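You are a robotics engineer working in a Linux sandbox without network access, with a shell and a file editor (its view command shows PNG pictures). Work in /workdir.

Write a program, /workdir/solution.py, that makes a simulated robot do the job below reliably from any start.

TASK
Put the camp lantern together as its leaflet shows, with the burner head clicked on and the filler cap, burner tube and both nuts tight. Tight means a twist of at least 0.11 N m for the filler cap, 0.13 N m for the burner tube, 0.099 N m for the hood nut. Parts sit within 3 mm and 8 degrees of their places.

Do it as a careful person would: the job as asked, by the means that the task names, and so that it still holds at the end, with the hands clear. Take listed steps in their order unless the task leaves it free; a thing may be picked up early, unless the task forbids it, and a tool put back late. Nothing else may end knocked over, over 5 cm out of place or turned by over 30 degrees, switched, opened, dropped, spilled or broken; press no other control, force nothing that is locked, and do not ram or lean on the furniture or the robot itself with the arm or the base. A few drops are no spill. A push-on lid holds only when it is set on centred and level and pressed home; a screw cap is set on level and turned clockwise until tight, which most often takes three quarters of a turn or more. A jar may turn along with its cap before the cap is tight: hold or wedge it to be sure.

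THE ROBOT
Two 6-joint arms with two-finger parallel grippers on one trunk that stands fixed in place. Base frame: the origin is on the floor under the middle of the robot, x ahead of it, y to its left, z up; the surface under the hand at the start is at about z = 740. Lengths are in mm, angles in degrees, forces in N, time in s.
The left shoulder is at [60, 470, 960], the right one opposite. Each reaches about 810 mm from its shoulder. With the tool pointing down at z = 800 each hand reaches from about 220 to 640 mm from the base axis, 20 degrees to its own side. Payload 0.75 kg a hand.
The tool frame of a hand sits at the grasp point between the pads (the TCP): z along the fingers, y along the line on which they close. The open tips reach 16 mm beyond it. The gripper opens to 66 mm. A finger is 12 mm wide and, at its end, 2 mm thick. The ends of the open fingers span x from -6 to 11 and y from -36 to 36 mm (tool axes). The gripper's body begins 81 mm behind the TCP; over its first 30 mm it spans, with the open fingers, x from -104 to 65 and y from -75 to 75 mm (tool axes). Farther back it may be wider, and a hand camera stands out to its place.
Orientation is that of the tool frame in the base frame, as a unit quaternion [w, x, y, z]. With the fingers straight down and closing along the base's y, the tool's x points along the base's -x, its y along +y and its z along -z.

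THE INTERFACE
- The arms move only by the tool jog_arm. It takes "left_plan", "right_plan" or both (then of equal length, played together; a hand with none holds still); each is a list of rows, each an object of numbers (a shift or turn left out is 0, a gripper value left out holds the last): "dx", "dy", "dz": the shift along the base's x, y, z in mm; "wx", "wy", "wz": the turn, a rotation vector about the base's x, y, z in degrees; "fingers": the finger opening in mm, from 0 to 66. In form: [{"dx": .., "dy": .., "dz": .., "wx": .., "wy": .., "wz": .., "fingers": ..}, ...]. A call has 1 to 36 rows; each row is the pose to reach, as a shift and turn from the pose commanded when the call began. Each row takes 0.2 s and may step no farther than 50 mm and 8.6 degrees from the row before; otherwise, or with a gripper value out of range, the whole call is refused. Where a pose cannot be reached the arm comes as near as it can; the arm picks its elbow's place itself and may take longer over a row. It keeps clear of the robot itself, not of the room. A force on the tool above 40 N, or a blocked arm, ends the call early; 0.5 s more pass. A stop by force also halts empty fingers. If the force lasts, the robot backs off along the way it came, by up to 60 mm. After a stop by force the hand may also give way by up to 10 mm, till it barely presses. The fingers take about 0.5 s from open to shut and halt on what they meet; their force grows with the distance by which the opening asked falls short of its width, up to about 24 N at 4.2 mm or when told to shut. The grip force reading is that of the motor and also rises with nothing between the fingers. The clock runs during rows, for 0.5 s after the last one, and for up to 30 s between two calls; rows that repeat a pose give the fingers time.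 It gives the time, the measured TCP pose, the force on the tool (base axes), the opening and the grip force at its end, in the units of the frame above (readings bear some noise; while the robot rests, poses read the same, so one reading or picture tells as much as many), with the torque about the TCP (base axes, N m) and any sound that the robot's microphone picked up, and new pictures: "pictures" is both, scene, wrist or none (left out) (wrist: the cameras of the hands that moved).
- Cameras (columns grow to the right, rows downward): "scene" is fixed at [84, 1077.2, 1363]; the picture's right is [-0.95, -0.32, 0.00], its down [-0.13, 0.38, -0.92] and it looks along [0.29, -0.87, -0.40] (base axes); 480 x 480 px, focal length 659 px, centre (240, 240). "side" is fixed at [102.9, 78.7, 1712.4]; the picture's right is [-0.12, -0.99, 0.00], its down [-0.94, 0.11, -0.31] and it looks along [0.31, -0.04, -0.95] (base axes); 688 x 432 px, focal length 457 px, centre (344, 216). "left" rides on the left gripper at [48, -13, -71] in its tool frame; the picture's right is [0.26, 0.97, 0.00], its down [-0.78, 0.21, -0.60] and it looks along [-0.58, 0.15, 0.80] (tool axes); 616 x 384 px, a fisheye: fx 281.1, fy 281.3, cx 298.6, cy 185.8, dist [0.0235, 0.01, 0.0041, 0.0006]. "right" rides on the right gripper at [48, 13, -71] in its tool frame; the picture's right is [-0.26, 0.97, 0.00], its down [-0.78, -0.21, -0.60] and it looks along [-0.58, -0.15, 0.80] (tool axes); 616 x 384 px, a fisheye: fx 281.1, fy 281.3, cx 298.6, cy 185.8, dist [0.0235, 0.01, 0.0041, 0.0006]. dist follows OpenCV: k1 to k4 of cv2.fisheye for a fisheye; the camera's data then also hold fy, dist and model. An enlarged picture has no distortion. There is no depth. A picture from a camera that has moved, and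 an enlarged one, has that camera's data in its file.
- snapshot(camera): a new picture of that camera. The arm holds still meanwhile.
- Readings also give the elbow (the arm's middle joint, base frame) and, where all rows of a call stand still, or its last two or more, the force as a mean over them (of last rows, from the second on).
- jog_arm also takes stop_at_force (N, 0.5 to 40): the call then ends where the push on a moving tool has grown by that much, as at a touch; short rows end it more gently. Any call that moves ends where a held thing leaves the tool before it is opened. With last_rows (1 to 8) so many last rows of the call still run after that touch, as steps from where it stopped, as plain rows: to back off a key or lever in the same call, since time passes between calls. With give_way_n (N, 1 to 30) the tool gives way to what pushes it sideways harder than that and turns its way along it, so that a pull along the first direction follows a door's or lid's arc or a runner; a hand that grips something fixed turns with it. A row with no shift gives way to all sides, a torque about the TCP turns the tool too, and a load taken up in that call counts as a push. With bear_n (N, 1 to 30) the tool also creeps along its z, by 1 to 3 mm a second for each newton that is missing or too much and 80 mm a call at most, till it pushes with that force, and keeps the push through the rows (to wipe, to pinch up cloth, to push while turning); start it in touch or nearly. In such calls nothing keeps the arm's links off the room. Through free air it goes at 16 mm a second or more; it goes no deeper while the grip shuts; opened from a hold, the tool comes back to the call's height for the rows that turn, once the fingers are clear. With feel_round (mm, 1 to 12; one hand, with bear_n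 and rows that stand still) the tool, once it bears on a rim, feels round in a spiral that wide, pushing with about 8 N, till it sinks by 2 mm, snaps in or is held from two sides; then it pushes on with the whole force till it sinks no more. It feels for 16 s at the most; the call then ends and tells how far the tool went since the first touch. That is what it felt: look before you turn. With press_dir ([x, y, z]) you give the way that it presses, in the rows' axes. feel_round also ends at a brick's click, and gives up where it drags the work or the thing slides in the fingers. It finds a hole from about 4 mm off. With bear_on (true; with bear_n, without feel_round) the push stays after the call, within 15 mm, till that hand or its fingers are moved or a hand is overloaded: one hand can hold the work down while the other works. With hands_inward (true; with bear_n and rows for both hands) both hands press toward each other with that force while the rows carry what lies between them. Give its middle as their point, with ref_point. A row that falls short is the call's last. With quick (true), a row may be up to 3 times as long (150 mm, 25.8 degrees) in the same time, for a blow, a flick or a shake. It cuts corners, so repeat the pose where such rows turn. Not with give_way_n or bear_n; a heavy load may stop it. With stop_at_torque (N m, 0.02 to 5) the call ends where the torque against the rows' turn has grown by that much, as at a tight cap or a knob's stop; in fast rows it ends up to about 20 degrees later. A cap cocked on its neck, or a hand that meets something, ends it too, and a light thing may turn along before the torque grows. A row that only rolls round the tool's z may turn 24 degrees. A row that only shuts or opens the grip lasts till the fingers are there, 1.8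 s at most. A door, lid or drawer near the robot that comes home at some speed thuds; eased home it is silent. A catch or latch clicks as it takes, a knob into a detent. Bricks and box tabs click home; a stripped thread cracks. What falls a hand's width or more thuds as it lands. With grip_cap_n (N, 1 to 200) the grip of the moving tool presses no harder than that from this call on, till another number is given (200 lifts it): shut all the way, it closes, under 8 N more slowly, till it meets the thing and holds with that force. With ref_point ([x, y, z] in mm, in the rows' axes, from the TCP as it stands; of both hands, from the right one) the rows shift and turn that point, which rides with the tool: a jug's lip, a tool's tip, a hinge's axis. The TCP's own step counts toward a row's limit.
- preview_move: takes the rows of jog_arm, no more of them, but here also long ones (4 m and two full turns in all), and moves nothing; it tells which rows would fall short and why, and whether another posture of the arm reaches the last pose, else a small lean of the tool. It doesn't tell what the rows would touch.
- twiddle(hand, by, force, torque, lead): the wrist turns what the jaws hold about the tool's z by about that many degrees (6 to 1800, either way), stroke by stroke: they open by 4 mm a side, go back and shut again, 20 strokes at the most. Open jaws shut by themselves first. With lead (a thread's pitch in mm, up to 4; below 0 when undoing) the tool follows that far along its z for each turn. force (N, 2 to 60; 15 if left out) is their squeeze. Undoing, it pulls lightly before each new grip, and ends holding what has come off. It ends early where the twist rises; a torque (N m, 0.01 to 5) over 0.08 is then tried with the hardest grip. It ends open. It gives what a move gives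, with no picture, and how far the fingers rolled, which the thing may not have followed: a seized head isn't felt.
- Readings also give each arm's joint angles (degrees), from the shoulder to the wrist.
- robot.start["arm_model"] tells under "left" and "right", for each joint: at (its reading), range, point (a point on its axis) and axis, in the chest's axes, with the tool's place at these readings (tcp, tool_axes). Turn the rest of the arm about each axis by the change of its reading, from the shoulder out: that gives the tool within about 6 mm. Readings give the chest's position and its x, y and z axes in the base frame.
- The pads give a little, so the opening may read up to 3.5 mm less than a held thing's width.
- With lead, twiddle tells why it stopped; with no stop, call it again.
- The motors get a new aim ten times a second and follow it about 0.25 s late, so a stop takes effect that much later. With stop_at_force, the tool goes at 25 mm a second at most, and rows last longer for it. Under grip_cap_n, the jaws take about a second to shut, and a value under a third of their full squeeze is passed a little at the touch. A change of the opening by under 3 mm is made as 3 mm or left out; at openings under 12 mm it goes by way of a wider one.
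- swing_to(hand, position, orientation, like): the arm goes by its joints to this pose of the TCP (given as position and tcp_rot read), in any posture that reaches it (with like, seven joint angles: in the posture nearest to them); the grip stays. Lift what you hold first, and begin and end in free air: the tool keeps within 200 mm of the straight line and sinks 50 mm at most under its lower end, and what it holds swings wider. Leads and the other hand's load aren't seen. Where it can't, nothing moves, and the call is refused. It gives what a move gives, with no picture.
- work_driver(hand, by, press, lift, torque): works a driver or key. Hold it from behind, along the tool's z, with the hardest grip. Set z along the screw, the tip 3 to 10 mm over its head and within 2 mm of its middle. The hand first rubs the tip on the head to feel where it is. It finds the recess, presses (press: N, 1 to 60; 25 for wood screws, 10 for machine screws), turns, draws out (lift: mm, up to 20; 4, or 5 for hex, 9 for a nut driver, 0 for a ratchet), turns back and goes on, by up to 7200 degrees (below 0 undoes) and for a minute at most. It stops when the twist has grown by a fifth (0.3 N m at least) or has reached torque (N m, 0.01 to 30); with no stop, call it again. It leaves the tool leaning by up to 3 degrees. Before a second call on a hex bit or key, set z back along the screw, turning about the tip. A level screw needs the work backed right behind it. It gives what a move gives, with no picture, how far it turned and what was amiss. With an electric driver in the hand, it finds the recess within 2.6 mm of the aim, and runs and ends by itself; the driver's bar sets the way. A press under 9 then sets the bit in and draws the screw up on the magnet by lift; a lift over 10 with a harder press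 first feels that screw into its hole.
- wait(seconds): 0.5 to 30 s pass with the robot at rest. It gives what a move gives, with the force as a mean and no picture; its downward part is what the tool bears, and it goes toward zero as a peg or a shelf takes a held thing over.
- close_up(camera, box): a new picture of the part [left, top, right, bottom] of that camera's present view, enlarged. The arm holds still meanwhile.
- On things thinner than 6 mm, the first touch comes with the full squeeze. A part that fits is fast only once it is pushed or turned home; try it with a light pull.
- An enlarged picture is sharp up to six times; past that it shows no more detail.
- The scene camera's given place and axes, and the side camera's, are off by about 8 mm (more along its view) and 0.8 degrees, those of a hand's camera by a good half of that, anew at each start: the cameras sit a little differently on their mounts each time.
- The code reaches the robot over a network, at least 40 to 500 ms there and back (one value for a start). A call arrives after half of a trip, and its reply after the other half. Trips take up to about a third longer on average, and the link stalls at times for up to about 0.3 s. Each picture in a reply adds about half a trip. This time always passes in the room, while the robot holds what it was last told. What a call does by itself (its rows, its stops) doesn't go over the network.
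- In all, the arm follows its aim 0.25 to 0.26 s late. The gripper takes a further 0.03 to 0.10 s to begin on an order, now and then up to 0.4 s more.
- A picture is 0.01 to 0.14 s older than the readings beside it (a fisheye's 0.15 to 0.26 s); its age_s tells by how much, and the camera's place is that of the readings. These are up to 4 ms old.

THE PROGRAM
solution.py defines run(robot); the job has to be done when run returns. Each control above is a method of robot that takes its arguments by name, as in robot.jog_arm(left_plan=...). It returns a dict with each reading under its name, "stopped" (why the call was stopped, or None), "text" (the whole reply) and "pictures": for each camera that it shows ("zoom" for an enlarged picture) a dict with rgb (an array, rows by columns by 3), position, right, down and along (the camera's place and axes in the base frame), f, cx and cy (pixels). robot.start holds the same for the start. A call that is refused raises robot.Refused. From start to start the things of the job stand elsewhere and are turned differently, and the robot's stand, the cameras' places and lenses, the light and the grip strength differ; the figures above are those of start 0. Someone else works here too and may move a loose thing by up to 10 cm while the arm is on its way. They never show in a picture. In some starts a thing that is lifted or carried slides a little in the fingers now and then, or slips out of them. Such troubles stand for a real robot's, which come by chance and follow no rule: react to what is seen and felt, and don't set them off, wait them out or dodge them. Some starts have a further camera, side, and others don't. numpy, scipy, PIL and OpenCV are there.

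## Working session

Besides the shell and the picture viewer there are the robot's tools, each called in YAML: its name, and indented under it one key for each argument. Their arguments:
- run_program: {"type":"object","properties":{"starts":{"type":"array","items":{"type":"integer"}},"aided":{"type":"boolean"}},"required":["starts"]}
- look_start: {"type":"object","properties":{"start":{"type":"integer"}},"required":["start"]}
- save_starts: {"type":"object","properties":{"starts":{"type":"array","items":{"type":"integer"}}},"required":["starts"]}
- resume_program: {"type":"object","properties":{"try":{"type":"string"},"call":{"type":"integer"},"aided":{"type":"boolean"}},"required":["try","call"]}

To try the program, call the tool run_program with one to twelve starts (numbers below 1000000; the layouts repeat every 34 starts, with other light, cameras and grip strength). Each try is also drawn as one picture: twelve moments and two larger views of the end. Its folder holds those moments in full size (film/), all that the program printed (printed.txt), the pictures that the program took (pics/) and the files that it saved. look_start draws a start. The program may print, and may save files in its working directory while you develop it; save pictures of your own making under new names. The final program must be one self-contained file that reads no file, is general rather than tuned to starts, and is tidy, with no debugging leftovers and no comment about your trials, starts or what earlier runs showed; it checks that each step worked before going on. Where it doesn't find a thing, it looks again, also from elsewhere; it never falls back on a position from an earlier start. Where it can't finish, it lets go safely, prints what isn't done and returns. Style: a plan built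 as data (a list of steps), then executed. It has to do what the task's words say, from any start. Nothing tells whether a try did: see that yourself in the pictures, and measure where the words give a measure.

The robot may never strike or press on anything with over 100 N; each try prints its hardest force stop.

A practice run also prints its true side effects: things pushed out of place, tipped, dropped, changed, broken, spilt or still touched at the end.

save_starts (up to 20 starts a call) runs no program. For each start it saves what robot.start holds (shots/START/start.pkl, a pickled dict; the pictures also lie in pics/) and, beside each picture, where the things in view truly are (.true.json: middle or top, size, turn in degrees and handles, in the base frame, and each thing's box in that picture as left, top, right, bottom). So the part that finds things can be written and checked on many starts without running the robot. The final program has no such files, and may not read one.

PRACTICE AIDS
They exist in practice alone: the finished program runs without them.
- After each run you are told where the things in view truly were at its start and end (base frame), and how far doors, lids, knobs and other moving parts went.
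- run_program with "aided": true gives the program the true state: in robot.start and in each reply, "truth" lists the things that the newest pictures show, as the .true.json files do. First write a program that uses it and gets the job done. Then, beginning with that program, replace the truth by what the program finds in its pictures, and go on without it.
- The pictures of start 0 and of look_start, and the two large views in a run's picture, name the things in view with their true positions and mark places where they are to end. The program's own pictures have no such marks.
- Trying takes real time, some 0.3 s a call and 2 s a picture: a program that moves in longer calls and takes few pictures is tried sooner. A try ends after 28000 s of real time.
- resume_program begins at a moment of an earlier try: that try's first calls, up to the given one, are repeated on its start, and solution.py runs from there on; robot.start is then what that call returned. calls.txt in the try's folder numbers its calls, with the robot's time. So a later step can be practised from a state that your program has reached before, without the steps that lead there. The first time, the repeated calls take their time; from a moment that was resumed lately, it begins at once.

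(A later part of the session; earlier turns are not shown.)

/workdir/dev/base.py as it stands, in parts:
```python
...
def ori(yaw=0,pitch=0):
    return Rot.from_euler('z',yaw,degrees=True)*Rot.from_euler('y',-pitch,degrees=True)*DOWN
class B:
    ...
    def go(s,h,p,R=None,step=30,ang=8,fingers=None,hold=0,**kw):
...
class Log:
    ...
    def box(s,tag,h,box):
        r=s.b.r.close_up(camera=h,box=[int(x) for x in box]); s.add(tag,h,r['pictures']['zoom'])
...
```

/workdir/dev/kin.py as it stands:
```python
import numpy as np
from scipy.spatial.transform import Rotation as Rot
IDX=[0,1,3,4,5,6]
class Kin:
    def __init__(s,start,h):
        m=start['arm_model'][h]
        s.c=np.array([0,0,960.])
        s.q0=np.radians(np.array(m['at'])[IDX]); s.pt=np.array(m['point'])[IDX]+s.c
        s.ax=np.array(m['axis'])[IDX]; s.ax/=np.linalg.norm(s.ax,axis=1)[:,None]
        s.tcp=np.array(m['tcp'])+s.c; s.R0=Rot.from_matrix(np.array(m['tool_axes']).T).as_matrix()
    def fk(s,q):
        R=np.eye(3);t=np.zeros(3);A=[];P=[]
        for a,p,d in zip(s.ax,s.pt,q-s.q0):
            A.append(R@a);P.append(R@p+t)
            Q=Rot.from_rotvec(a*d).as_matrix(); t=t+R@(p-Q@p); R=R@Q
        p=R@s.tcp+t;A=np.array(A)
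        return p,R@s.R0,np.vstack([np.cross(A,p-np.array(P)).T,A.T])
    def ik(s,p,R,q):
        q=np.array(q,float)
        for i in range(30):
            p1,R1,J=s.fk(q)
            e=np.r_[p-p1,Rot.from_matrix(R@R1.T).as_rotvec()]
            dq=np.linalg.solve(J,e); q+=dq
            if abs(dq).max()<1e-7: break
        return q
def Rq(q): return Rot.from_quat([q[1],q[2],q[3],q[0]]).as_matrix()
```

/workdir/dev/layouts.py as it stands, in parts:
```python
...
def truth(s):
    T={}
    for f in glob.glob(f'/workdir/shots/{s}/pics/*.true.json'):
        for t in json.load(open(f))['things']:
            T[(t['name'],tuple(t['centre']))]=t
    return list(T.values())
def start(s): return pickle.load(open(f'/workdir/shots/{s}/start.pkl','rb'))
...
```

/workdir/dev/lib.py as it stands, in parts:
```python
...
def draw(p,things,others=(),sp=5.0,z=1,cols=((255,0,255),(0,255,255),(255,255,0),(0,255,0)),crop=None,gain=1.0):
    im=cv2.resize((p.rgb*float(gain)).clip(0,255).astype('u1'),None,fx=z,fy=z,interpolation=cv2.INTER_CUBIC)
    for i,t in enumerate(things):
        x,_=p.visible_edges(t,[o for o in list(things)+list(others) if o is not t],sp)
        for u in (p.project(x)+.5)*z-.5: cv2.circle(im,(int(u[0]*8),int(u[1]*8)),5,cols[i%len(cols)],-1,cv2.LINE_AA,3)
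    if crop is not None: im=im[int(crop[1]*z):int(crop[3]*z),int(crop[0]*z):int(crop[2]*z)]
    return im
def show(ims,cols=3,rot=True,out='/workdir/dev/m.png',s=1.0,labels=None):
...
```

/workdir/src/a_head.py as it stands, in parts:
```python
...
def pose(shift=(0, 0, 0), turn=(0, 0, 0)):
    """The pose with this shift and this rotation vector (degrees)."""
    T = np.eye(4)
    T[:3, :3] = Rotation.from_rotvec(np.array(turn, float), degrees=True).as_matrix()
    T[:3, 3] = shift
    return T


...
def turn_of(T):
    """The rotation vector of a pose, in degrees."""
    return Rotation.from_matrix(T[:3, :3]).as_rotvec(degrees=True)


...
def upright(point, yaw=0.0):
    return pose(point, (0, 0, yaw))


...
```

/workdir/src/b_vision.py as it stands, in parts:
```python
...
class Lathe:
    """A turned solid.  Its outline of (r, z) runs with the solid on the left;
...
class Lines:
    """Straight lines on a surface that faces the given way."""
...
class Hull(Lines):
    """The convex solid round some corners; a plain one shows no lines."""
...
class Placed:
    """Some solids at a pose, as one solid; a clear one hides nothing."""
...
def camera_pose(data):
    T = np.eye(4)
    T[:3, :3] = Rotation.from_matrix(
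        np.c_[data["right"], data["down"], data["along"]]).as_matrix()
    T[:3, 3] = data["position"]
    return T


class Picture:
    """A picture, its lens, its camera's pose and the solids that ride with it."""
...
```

View /workdir/dev/m.png

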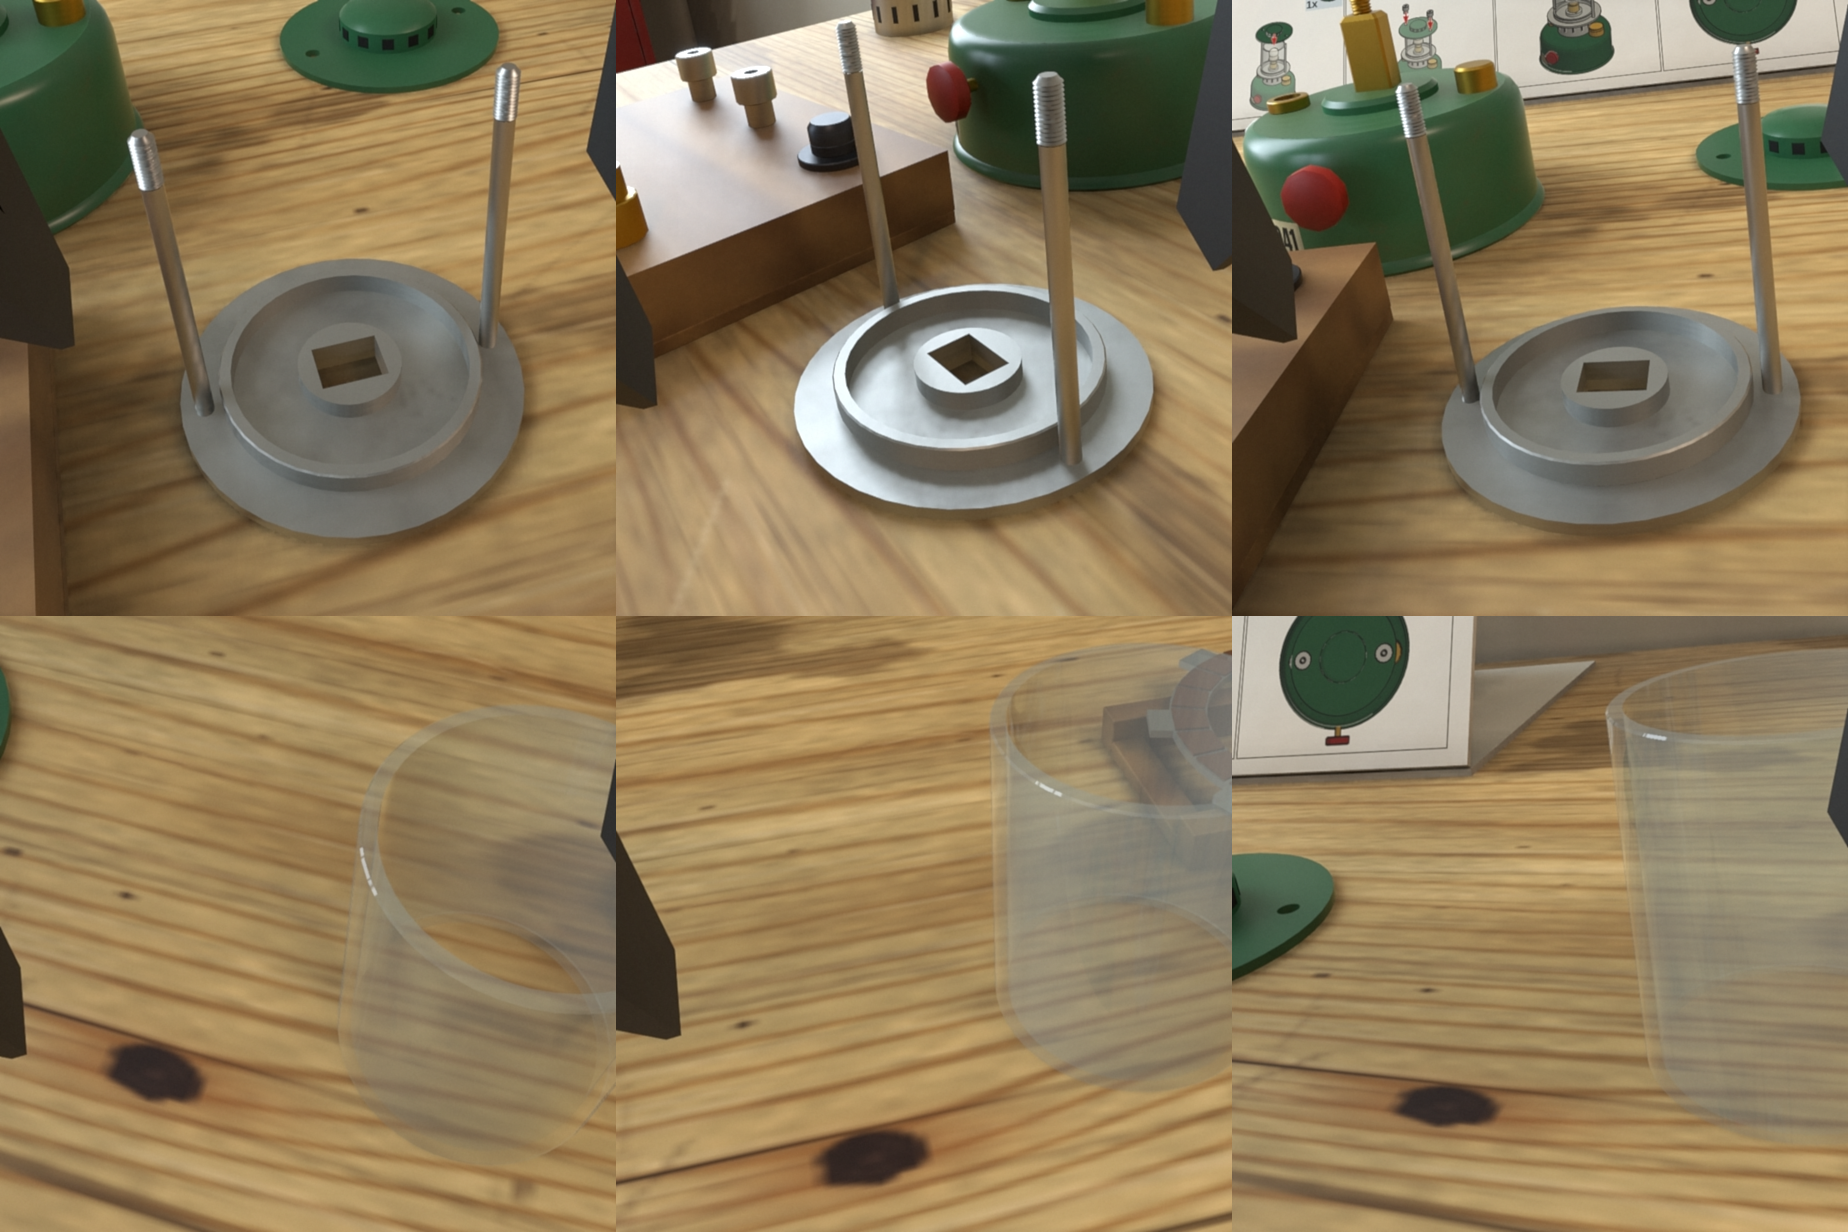

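```bash
cd /workdir; cat > src/c_shapes.py <<'E'


# -------------------------------------------------------------- the things

TABLE = 740.0
ROD = 36.5      # from the lantern's axis to a rod
PORT = 41.0     # from the tank's axis to the pump bush and to the filler neck


def hole(radius, z, at):
    return Lathe([(radius + 0.5, z + 0.01, 0), (radius, z + 0.01), (radius, z - 0.01, 0)], at)


def rim(corners):
    return Lines([(corners[i], corners[i - 1]) for i in range(len(corners))])


SHAPES = {
    "tank": [
        Lathe([(0, 0), (58.6, 0), (58.6, 2.3, 0), (56.4, 5.2), (56.4, 42.1, 0), (55.9, 45.5, 0),
               (54.4, 48.5, 0), (52.2, 50.8, 0), (50.5, 52.1), (23.4, 52.1), (23.4, 55.1),
               (21.4, 57.1), (0, 57.1)]),
        Lathe([(8.4, 52.1), (8.4, 56.5), (8.1, 57.1), (5.45, 57.1), (5.45, 40)], (0, PORT)),
        Lathe([(7.95, 52.1), (7.95, 61.0), (6.95, 62.1), (0, 62.1)], (0, -PORT)),
        Hull(box((-6, 6), (-7, 7), (57.1, 85)) + box((-4.5, 4.5), (-5.5, 5.5), (87.1,))),
        Lathe([(3.9, 87.1), (3.9, 96.3), (2.95, 98.1), (0, 98.1)]),
        Placed([Lathe([(0, 65.4), (10.75, 65.4), (10.75, 72.5), (0, 72.5)]),
                Lathe([(2.4, 56.4, 0), (2.4, 65.4)])], pose((0, 0, 36.1), (0, -90, 0)))],
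    "block": [Hull(box((-65, 65), (-85, 85), (0, 27)))],
    "plunger": [Lathe([(2.45, 8, 0), (2.45, 36.4), (8.2, 36.4), (8.8, 37.1), (8.8, 48.9),
                       (7.85, 50), (0, 50)])],
    "cap": [Lathe([(0, 0), (12, 0), (12, 9.45), (12, 12.9), (11, 14), (0, 14)])],
    "collar": [Lathe([(23.95, 0), (27, 0), (27, 27.3), (26.65, 27.8), (23.95, 27.8),
                      (23.95, 0)])],
    "frame": [
        Lathe([(0, 0), (42.35, 0.2), (42.35, 4), (31.85, 4), (31.85, 10), (29.15, 10), (29.15, 4),
               (12.8, 4), (12.8, 9), (0, 9)]),
        rim([(6.2, 8.2, 9), (-6.2, 8.2, 9), (-6.2, -8.2, 9), (6.2, -8.2, 9)]),
        *(Lathe([(2.3, 4), (2.3, 73.4), (2.3, 83.7), (1.5, 85), (0, 85)], (0, y))
          for y in (ROD, -ROD))],
    "tube": [Lathe([(0, 0), (8.75, 0), (8.75, 12.4), (6.5, 12.4), (6.5, 22), (4, 22), (4, 27),
                    (3, 28), (0, 28)])],
    "head": [Lathe([(0, 0), (13, 0), (13, 3.3), (8.05, 3.3), (8.05, 12.4, 0), (6.5, 14.5),
                    (0, 14.5)])],
    "mantle": [Lathe([(0, 0), (11.5, 0), (11.5, 11.6), (11.5, 11.9, 0), (12, 17.6, 0),
                      (10.5, 22.6, 0), (6.2, 26, 0), (2.9, 27, 0), (0, 27)])],
    "globe": [Placed([Lathe([(26.5, 0), (28.8, 0), (28.8, 68), (26.5, 68), (26.5, 0)])],
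                     clear=True)],
    "hood": [Lathe([(0, 0), (47.2, 0), (47.2, 2.9), (20.65, 2.9), (20.65, 11.9, 0),
                    (19.9, 12.8, 0), (10, 15.3, 0), (0, 16)]),
             *(hole(3.1, 2.9, (0, y)) for y in (ROD, -ROD))],
    "nut": [Lathe([(0, 0), (5.55, 0), (5.55, 10.3), (8, 10.3), (8, 20.5), (7.55, 21), (2.8, 21),
                   (2.8, 10, 0)])],
}
E
cd dev; cat > t8.py <<'E'
from lib import *
from layouts import start,truth
NM={'pump plunger':'plunger','slotted collar':'collar','lantern frame':'frame','hard mantle':'mantle','glass globe':'globe','lantern hood':'hood','filler cap':'cap','burner tube':'tube','burner head':'head','hood nut':'nut','drilled parts block':'block','lantern tank':'tank'}
def true_poses(T):
    return [(NM[t['name']],upright((*t['centre'][:2],t['foot_top_z'][0]),t['yaw']+90)) for t in T if t['name'] in NM]
def tool(r,h):
    q=r[h+'_tcp_rot'];T=np.eye(4);T[:3,:3]=Rotation.from_quat([*q[1:],q[0]]).as_matrix();T[:3,3]=r[h+'_position'];return T
def finger_hulls(gap):
    return [Hull((np.array([(8.1,0,16.2),(-1.9,0,16.2),(8.1,1.5,16.2),(-1.9,1.5,16.2),(21,7,-50),(-26,7,-50),(21,24,-40),(-24,24,-40),(28,7,-50),(28,24,-50)])+(0,gap/2,0))*(1,s,1),plain=True) for s in(1,-1)]
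if __name__=='__main__':
  ims=[]
  for s in range(34):
    S=start(s);tp=true_poses(truth(s));out=''
    for h in('left','right'):
        d=S['pictures'][h];T=tool(S,h);p=Picture(d,camera_pose(d),[Placed(finger_hulls(66),T)])
        O=pose((450,50 if h=='left' else -50,750))
        sol=[Placed(SHAPES[n],inv(O)@a) for n,a in tp if n!='globe']
        f=fit([p],sol,O,[20,20,8,3,3,3],search=40);f=fit([p],sol,f.at,[20,20,8,3,3,3])
        Tt=O@inv(f.at)@T
        out+=f" {h} {f.share:.2f} {f.count} dp {Tt[:3,3]-T[:3,3]} dr {turn_of(Tt@inv(T))}"
        if s<3: ims.append(draw(p,[Placed(sol,f.at)]))
    print(s,out)
  show(ims,2)
E
python3 t8.py
```

```text
0  left 0.76 851 dp [-2.67 -2.71  0.77] dr [ 1.43 -0.89  0.4 ] right 0.78 773 dp [-0.9   4.61 -5.53] dr [-1.08 -3.21 -0.43]
1  left 0.67 735 dp [-10.25  -2.17  13.76] dr [-0.06  2.45  3.55] right 0.80 863 dp [-5.51 -1.49 -1.57] dr [ 0.3  -0.09  0.37]
2  left 0.71 670 dp [-5.    2.37  4.4 ] dr [-0.19  1.08 -1.44] right 0.73 522 dp [ 7.6  -2.07 -2.71] dr [-0.48  0.61  1.95]
3  left 0.76 642 dp [-1.39  0.45  1.65] dr [-1.49  1.01 -0.88] right 0.72 720 dp [-4.37 -2.63  3.73] dr [-0.46 -0.62  2.83]
4  left 0.76 587 dp [-0.35  3.31  6.09] dr [-2.12  2.89  1.28] right 0.75 725 dp [  2.25   6.44 -13.23] dr [ 0.07 -3.99 -0.48]
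5  left 0.80 827 dp [ 3.18 -2.93 -2.32] dr [-1.96  5.15 -1.97] right 0.68 978 dp [-0.71  7.19 -7.39] dr [-1.07 -1.84  2.31]
6  left 0.77 805 dp [ 0.42  1.52 -1.11] dr [ 1.02 -0.06  1.73] right 0.81 721 dp [ 2.68 -2.37 -7.07] dr [-1.86  0.83  3.44]
7  left 0.73 710 dp [-4.2   0.47  3.68] dr [-1.09  0.7   1.22] right 0.52 637 dp [ 8.21 -1.49  8.56] dr [-0.61  0.51  0.24]
8  left 0.75 694 dp [ 7.88 -2.8  -1.68] dr [ 2.94 -2.81 -0.83] right 0.42 885 dp [-8.28 16.34  6.41] dr [-0.12  0.33  0.17]
9  left 0.67 792 dp [  7.82 -15.48   6.97] dr [2.73 2.01 3.49] right 0.80 713 dp [-1.68  6.3  -2.54] dr [ 1.25 -1.98  1.16]
10  left 0.74 644 dp [ -5.03 -13.48   1.27] dr [-1.06  2.79  2.12] right 0.49 853 dp [36.31 -2.42 12.75] dr [1.15 1.73 0.4 ]
11  left 0.71 701 dp [-8.8  -3.51  5.02] dr [-0.63 -2.69 -1.34] right 0.49 801 dp [-4.02  3.77 -6.15] dr [ 0.37 -1.64 -1.85]
12  left 0.66 555 dp [ -3.05 -11.18   3.94] dr [-0.43  1.4   3.3 ] right 0.50 783 dp [ 8.17 10.7  -7.09] dr [-1.02 -1.9  -0.72]
13  left 0.72 734 dp [ 4.75  5.9  -2.06] dr [0.79 0.58 1.26] right 0.53 772 dp [  1.1   -9.21 -12.13] dr [ 2.22  3.6  -1.67]
14  left 0.81 677 dp [ 4.46  3.68 -0.36] dr [ 3.27 -1.88  2.62] right 0.81 844 dp [-2.3   1.93  6.72] dr [ 0.18  0.83 -3.35]
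15  left 0.73 840 dp [10.25 -4.34 -0.42] dr [-0.11 -2.53  0.55] right 0.72 966 dp [11.3   2.89 -8.91] dr [0.73 0.62 3.91]
16  left 0.70 373 dp [ 4.6  -2.12  5.99] dr [ 4.28  0.45 -1.34] right 0.78 705 dp [-4.56  1.86  2.15] dr [-1.07 -2.09  1.13]
17  left 0.64 710 dp [ 5.3  -0.55  1.37] dr [1.01 2.1  0.08] right 0.69 885 dp [  2.9    1.65 -13.54] dr [2.87 1.16 0.25]
18  left 0.75 726 dp [-10.37  -5.29   7.28] dr [-1.56  0.11  2.53] right 0.79 830 dp [-3.    0.9   1.29] dr [ 0.35 -0.94 -2.57]
19  left 0.79 766 dp [ 0.7  -3.94  7.11] dr [-2.97  1.7   1.33] right 0.76 745 dp [ 7.06 -0.29 -4.02] dr [-4.14 -0.41 -1.72]
20  left 0.77 666 dp [ 2.57  1.62 -7.11] dr [-0.46  1.72 -0.21] right 0.79 851 dp [ 7.5  -2.7  -6.05] dr [-2.61 -0.03 -2.25]
21  left 0.75 701 dp [-4.95 -9.94  6.39] dr [-3.28 -2.28 -2.09] right 0.72 621 dp [-0.52  2.74 -2.28] dr [-1.03 -0.68  2.87]
22  left 0.76 740 dp [-5.32 -1.79  7.6 ] dr [ 0.32 -0.35 -0.56] right 0.76 907 dp [-1.48  6.42 -8.15] dr [ 1.45 -1.34  2.96]
23  left 0.72 758 dp [-0.67 -1.65  6.31] dr [ 0.61 -1.42  2.46] right 0.76 531 dp [ 0.07  9.66 -5.08] dr [ 1.22 -2.13 -1.51]
24  left 0.69 873 dp [ 4.19 -7.14  1.25] dr [0.49 0.11 0.83] right 0.84 694 dp [ 1.39  3.51 -2.35] dr [-0.06 -0.61  0.43]
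25  left 0.76 739 dp [ 4.9   4.92 -3.68] dr [1.16 0.71 1.88] right 0.81 813 dp [-4.22  1.29  5.69] dr [ 2.94  2.86 -1.21]
26  left 0.73 789 dp [2.08 0.34 1.91] dr [ 1.09 -2.17 -2.15] right 0.42 678 dp [-40.57  17.22 -17.6 ] dr [-1.73 -0.95 -1.09]
27  left 0.67 737 dp [-3.2  -1.53 -1.03] dr [-3.04 -0.03  0.12] right 0.75 940 dp [0.14 5.57 1.35] dr [-0.9  -0.32  1.64]
28  left 0.47 679 dp [-5.02  5.77  1.7 ] dr [-0.16 -1.94  2.87] right 0.79 820 dp [-2.05  4.93  8.82] dr [ 3.42  1.51 -1.23]
29  left 0.73 551 dp [-0.37  2.89  7.99] dr [ 0.84  3.58 -0.83] right 0.77 757 dp [-7.35 -0.3  12.22] dr [-0.74  0.14  0.7 ]
30  left 0.67 665 dp [3.14 0.99 2.68] dr [ 3.25 -2.14  1.95] right 0.50 740 dp [  4.32 -20.32 -10.05] dr [2.52 3.05 0.72]
31  left 0.66 827 dp [-0.92  0.91  3.74] dr [-2.47  1.98 -0.66] right 0.48 926 dp [-4.32  0.01 -2.74] dr [-1.49  2.3  -0.39]
32  left 0.52 574 dp [2.4  5.69 5.26] dr [ 1.93 -0.42 -0.15] right 0.72 671 dp [ 0.65  6.26 -2.52] dr [-0.63 -1.    5.35]
33  left 0.83 618 dp [ 5.77 -0.26 -7.05] dr [-4.01  1.11 -0.23] right 0.80 617 dp [-6.    0.24 -2.47] dr [-3.32 -3.1  -2.14]
```

View /workdir/dev/m.png

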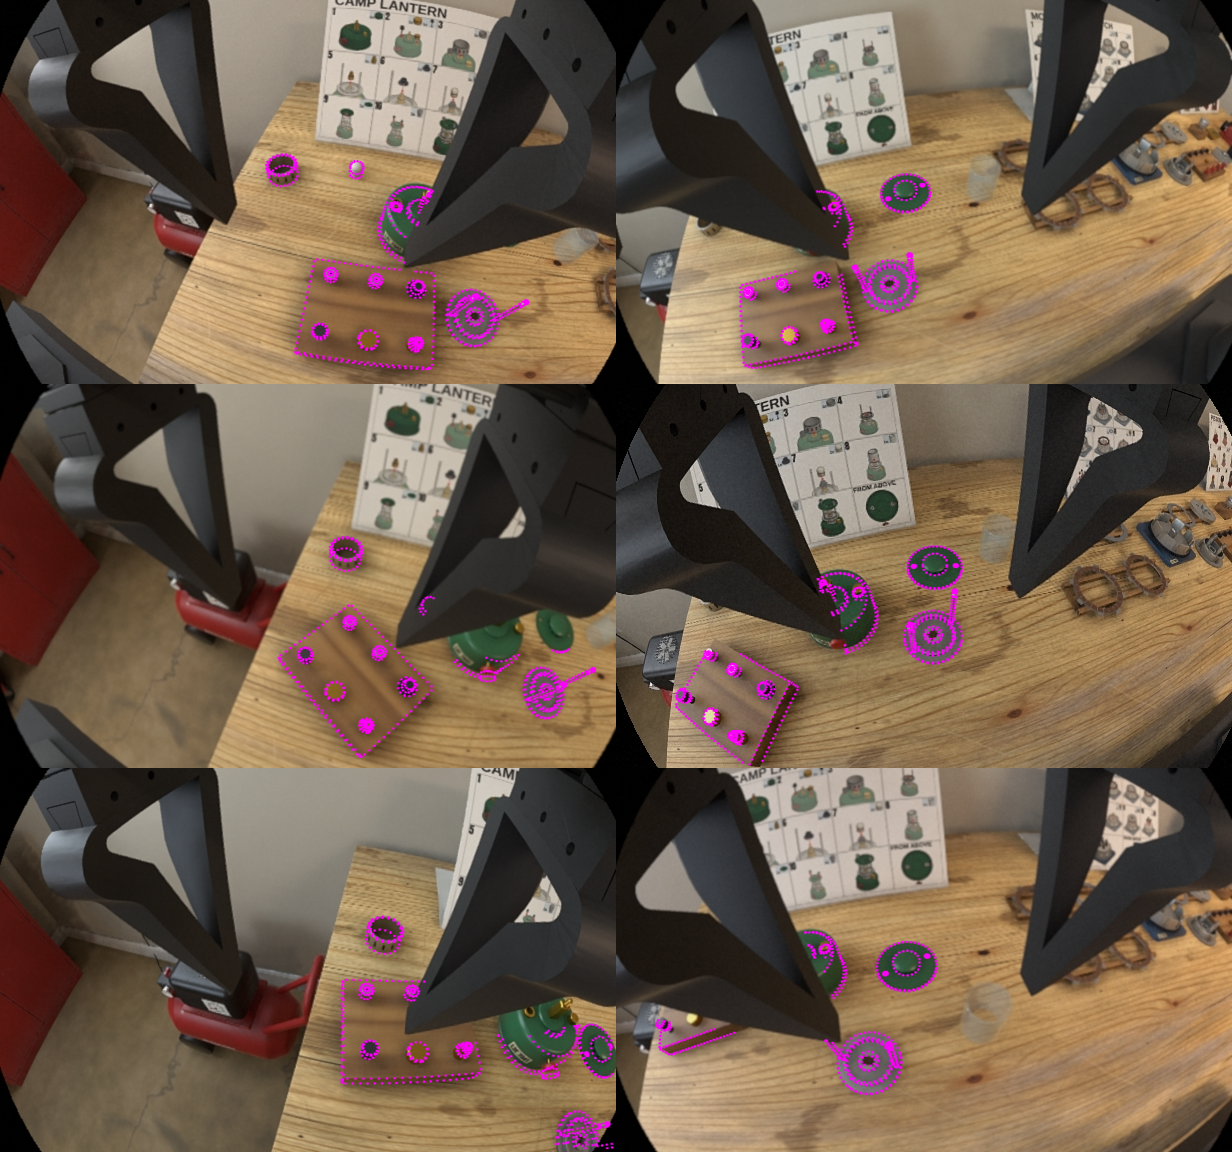

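```bash
cd /workdir
cat dev/base.py > solution.py; cat dev/kin.py >> solution.py; cat >> solution.py <<'E'
def run(robot):
    b=B(robot); h='left'; k=Kin(robot.start,h); log=[]
    b.go('right',[300,-300,1000],ori(30,0))
    b.go(h,[300,0,900],ori(-65,0),hold=2)
    q0=k.ik(b.cmd[h][0],b.cmd[h][1].as_matrix(),np.radians(np.array(b.last[h+'_joint angles'])[IDX]))
    def to(dq,tag,hold=0):
        q=q0+np.radians(dq); p,R,J=k.fk(q)
        r=b.go(h,p,Rot.from_matrix(R),hold=hold)
        qr=k.ik(np.array(r[h+'_position']),Rq(r[h+'_tcp_rot']),q)
        J=k.fk(qr)[2]
        tau=J.T@np.r_[np.array(r[h+'_contact_force'])/1000,r[h+'_torque']]
        log.append((tag,np.degrees(q),np.degrees(qr),np.array(r[h+'_joint angles'])[IDX],tau,r['time']))
    A=np.array([.5,1.9,1.0,.7,.8,.8])
    for t in list(np.linspace(0,1,6))+list(np.linspace(1,-1,17))+list(np.linspace(-1,1,17)): to(A*t,'ramp')
    rng=np.random.default_rng(1)
    for i in range(24): to(A*rng.choice([-1,1],6)*rng.uniform(.4,1.3,6),'rand',hold=i%2*2)
    pickle.dump(log,open('log.pkl','wb'))
E
```

```text
(no output)
```

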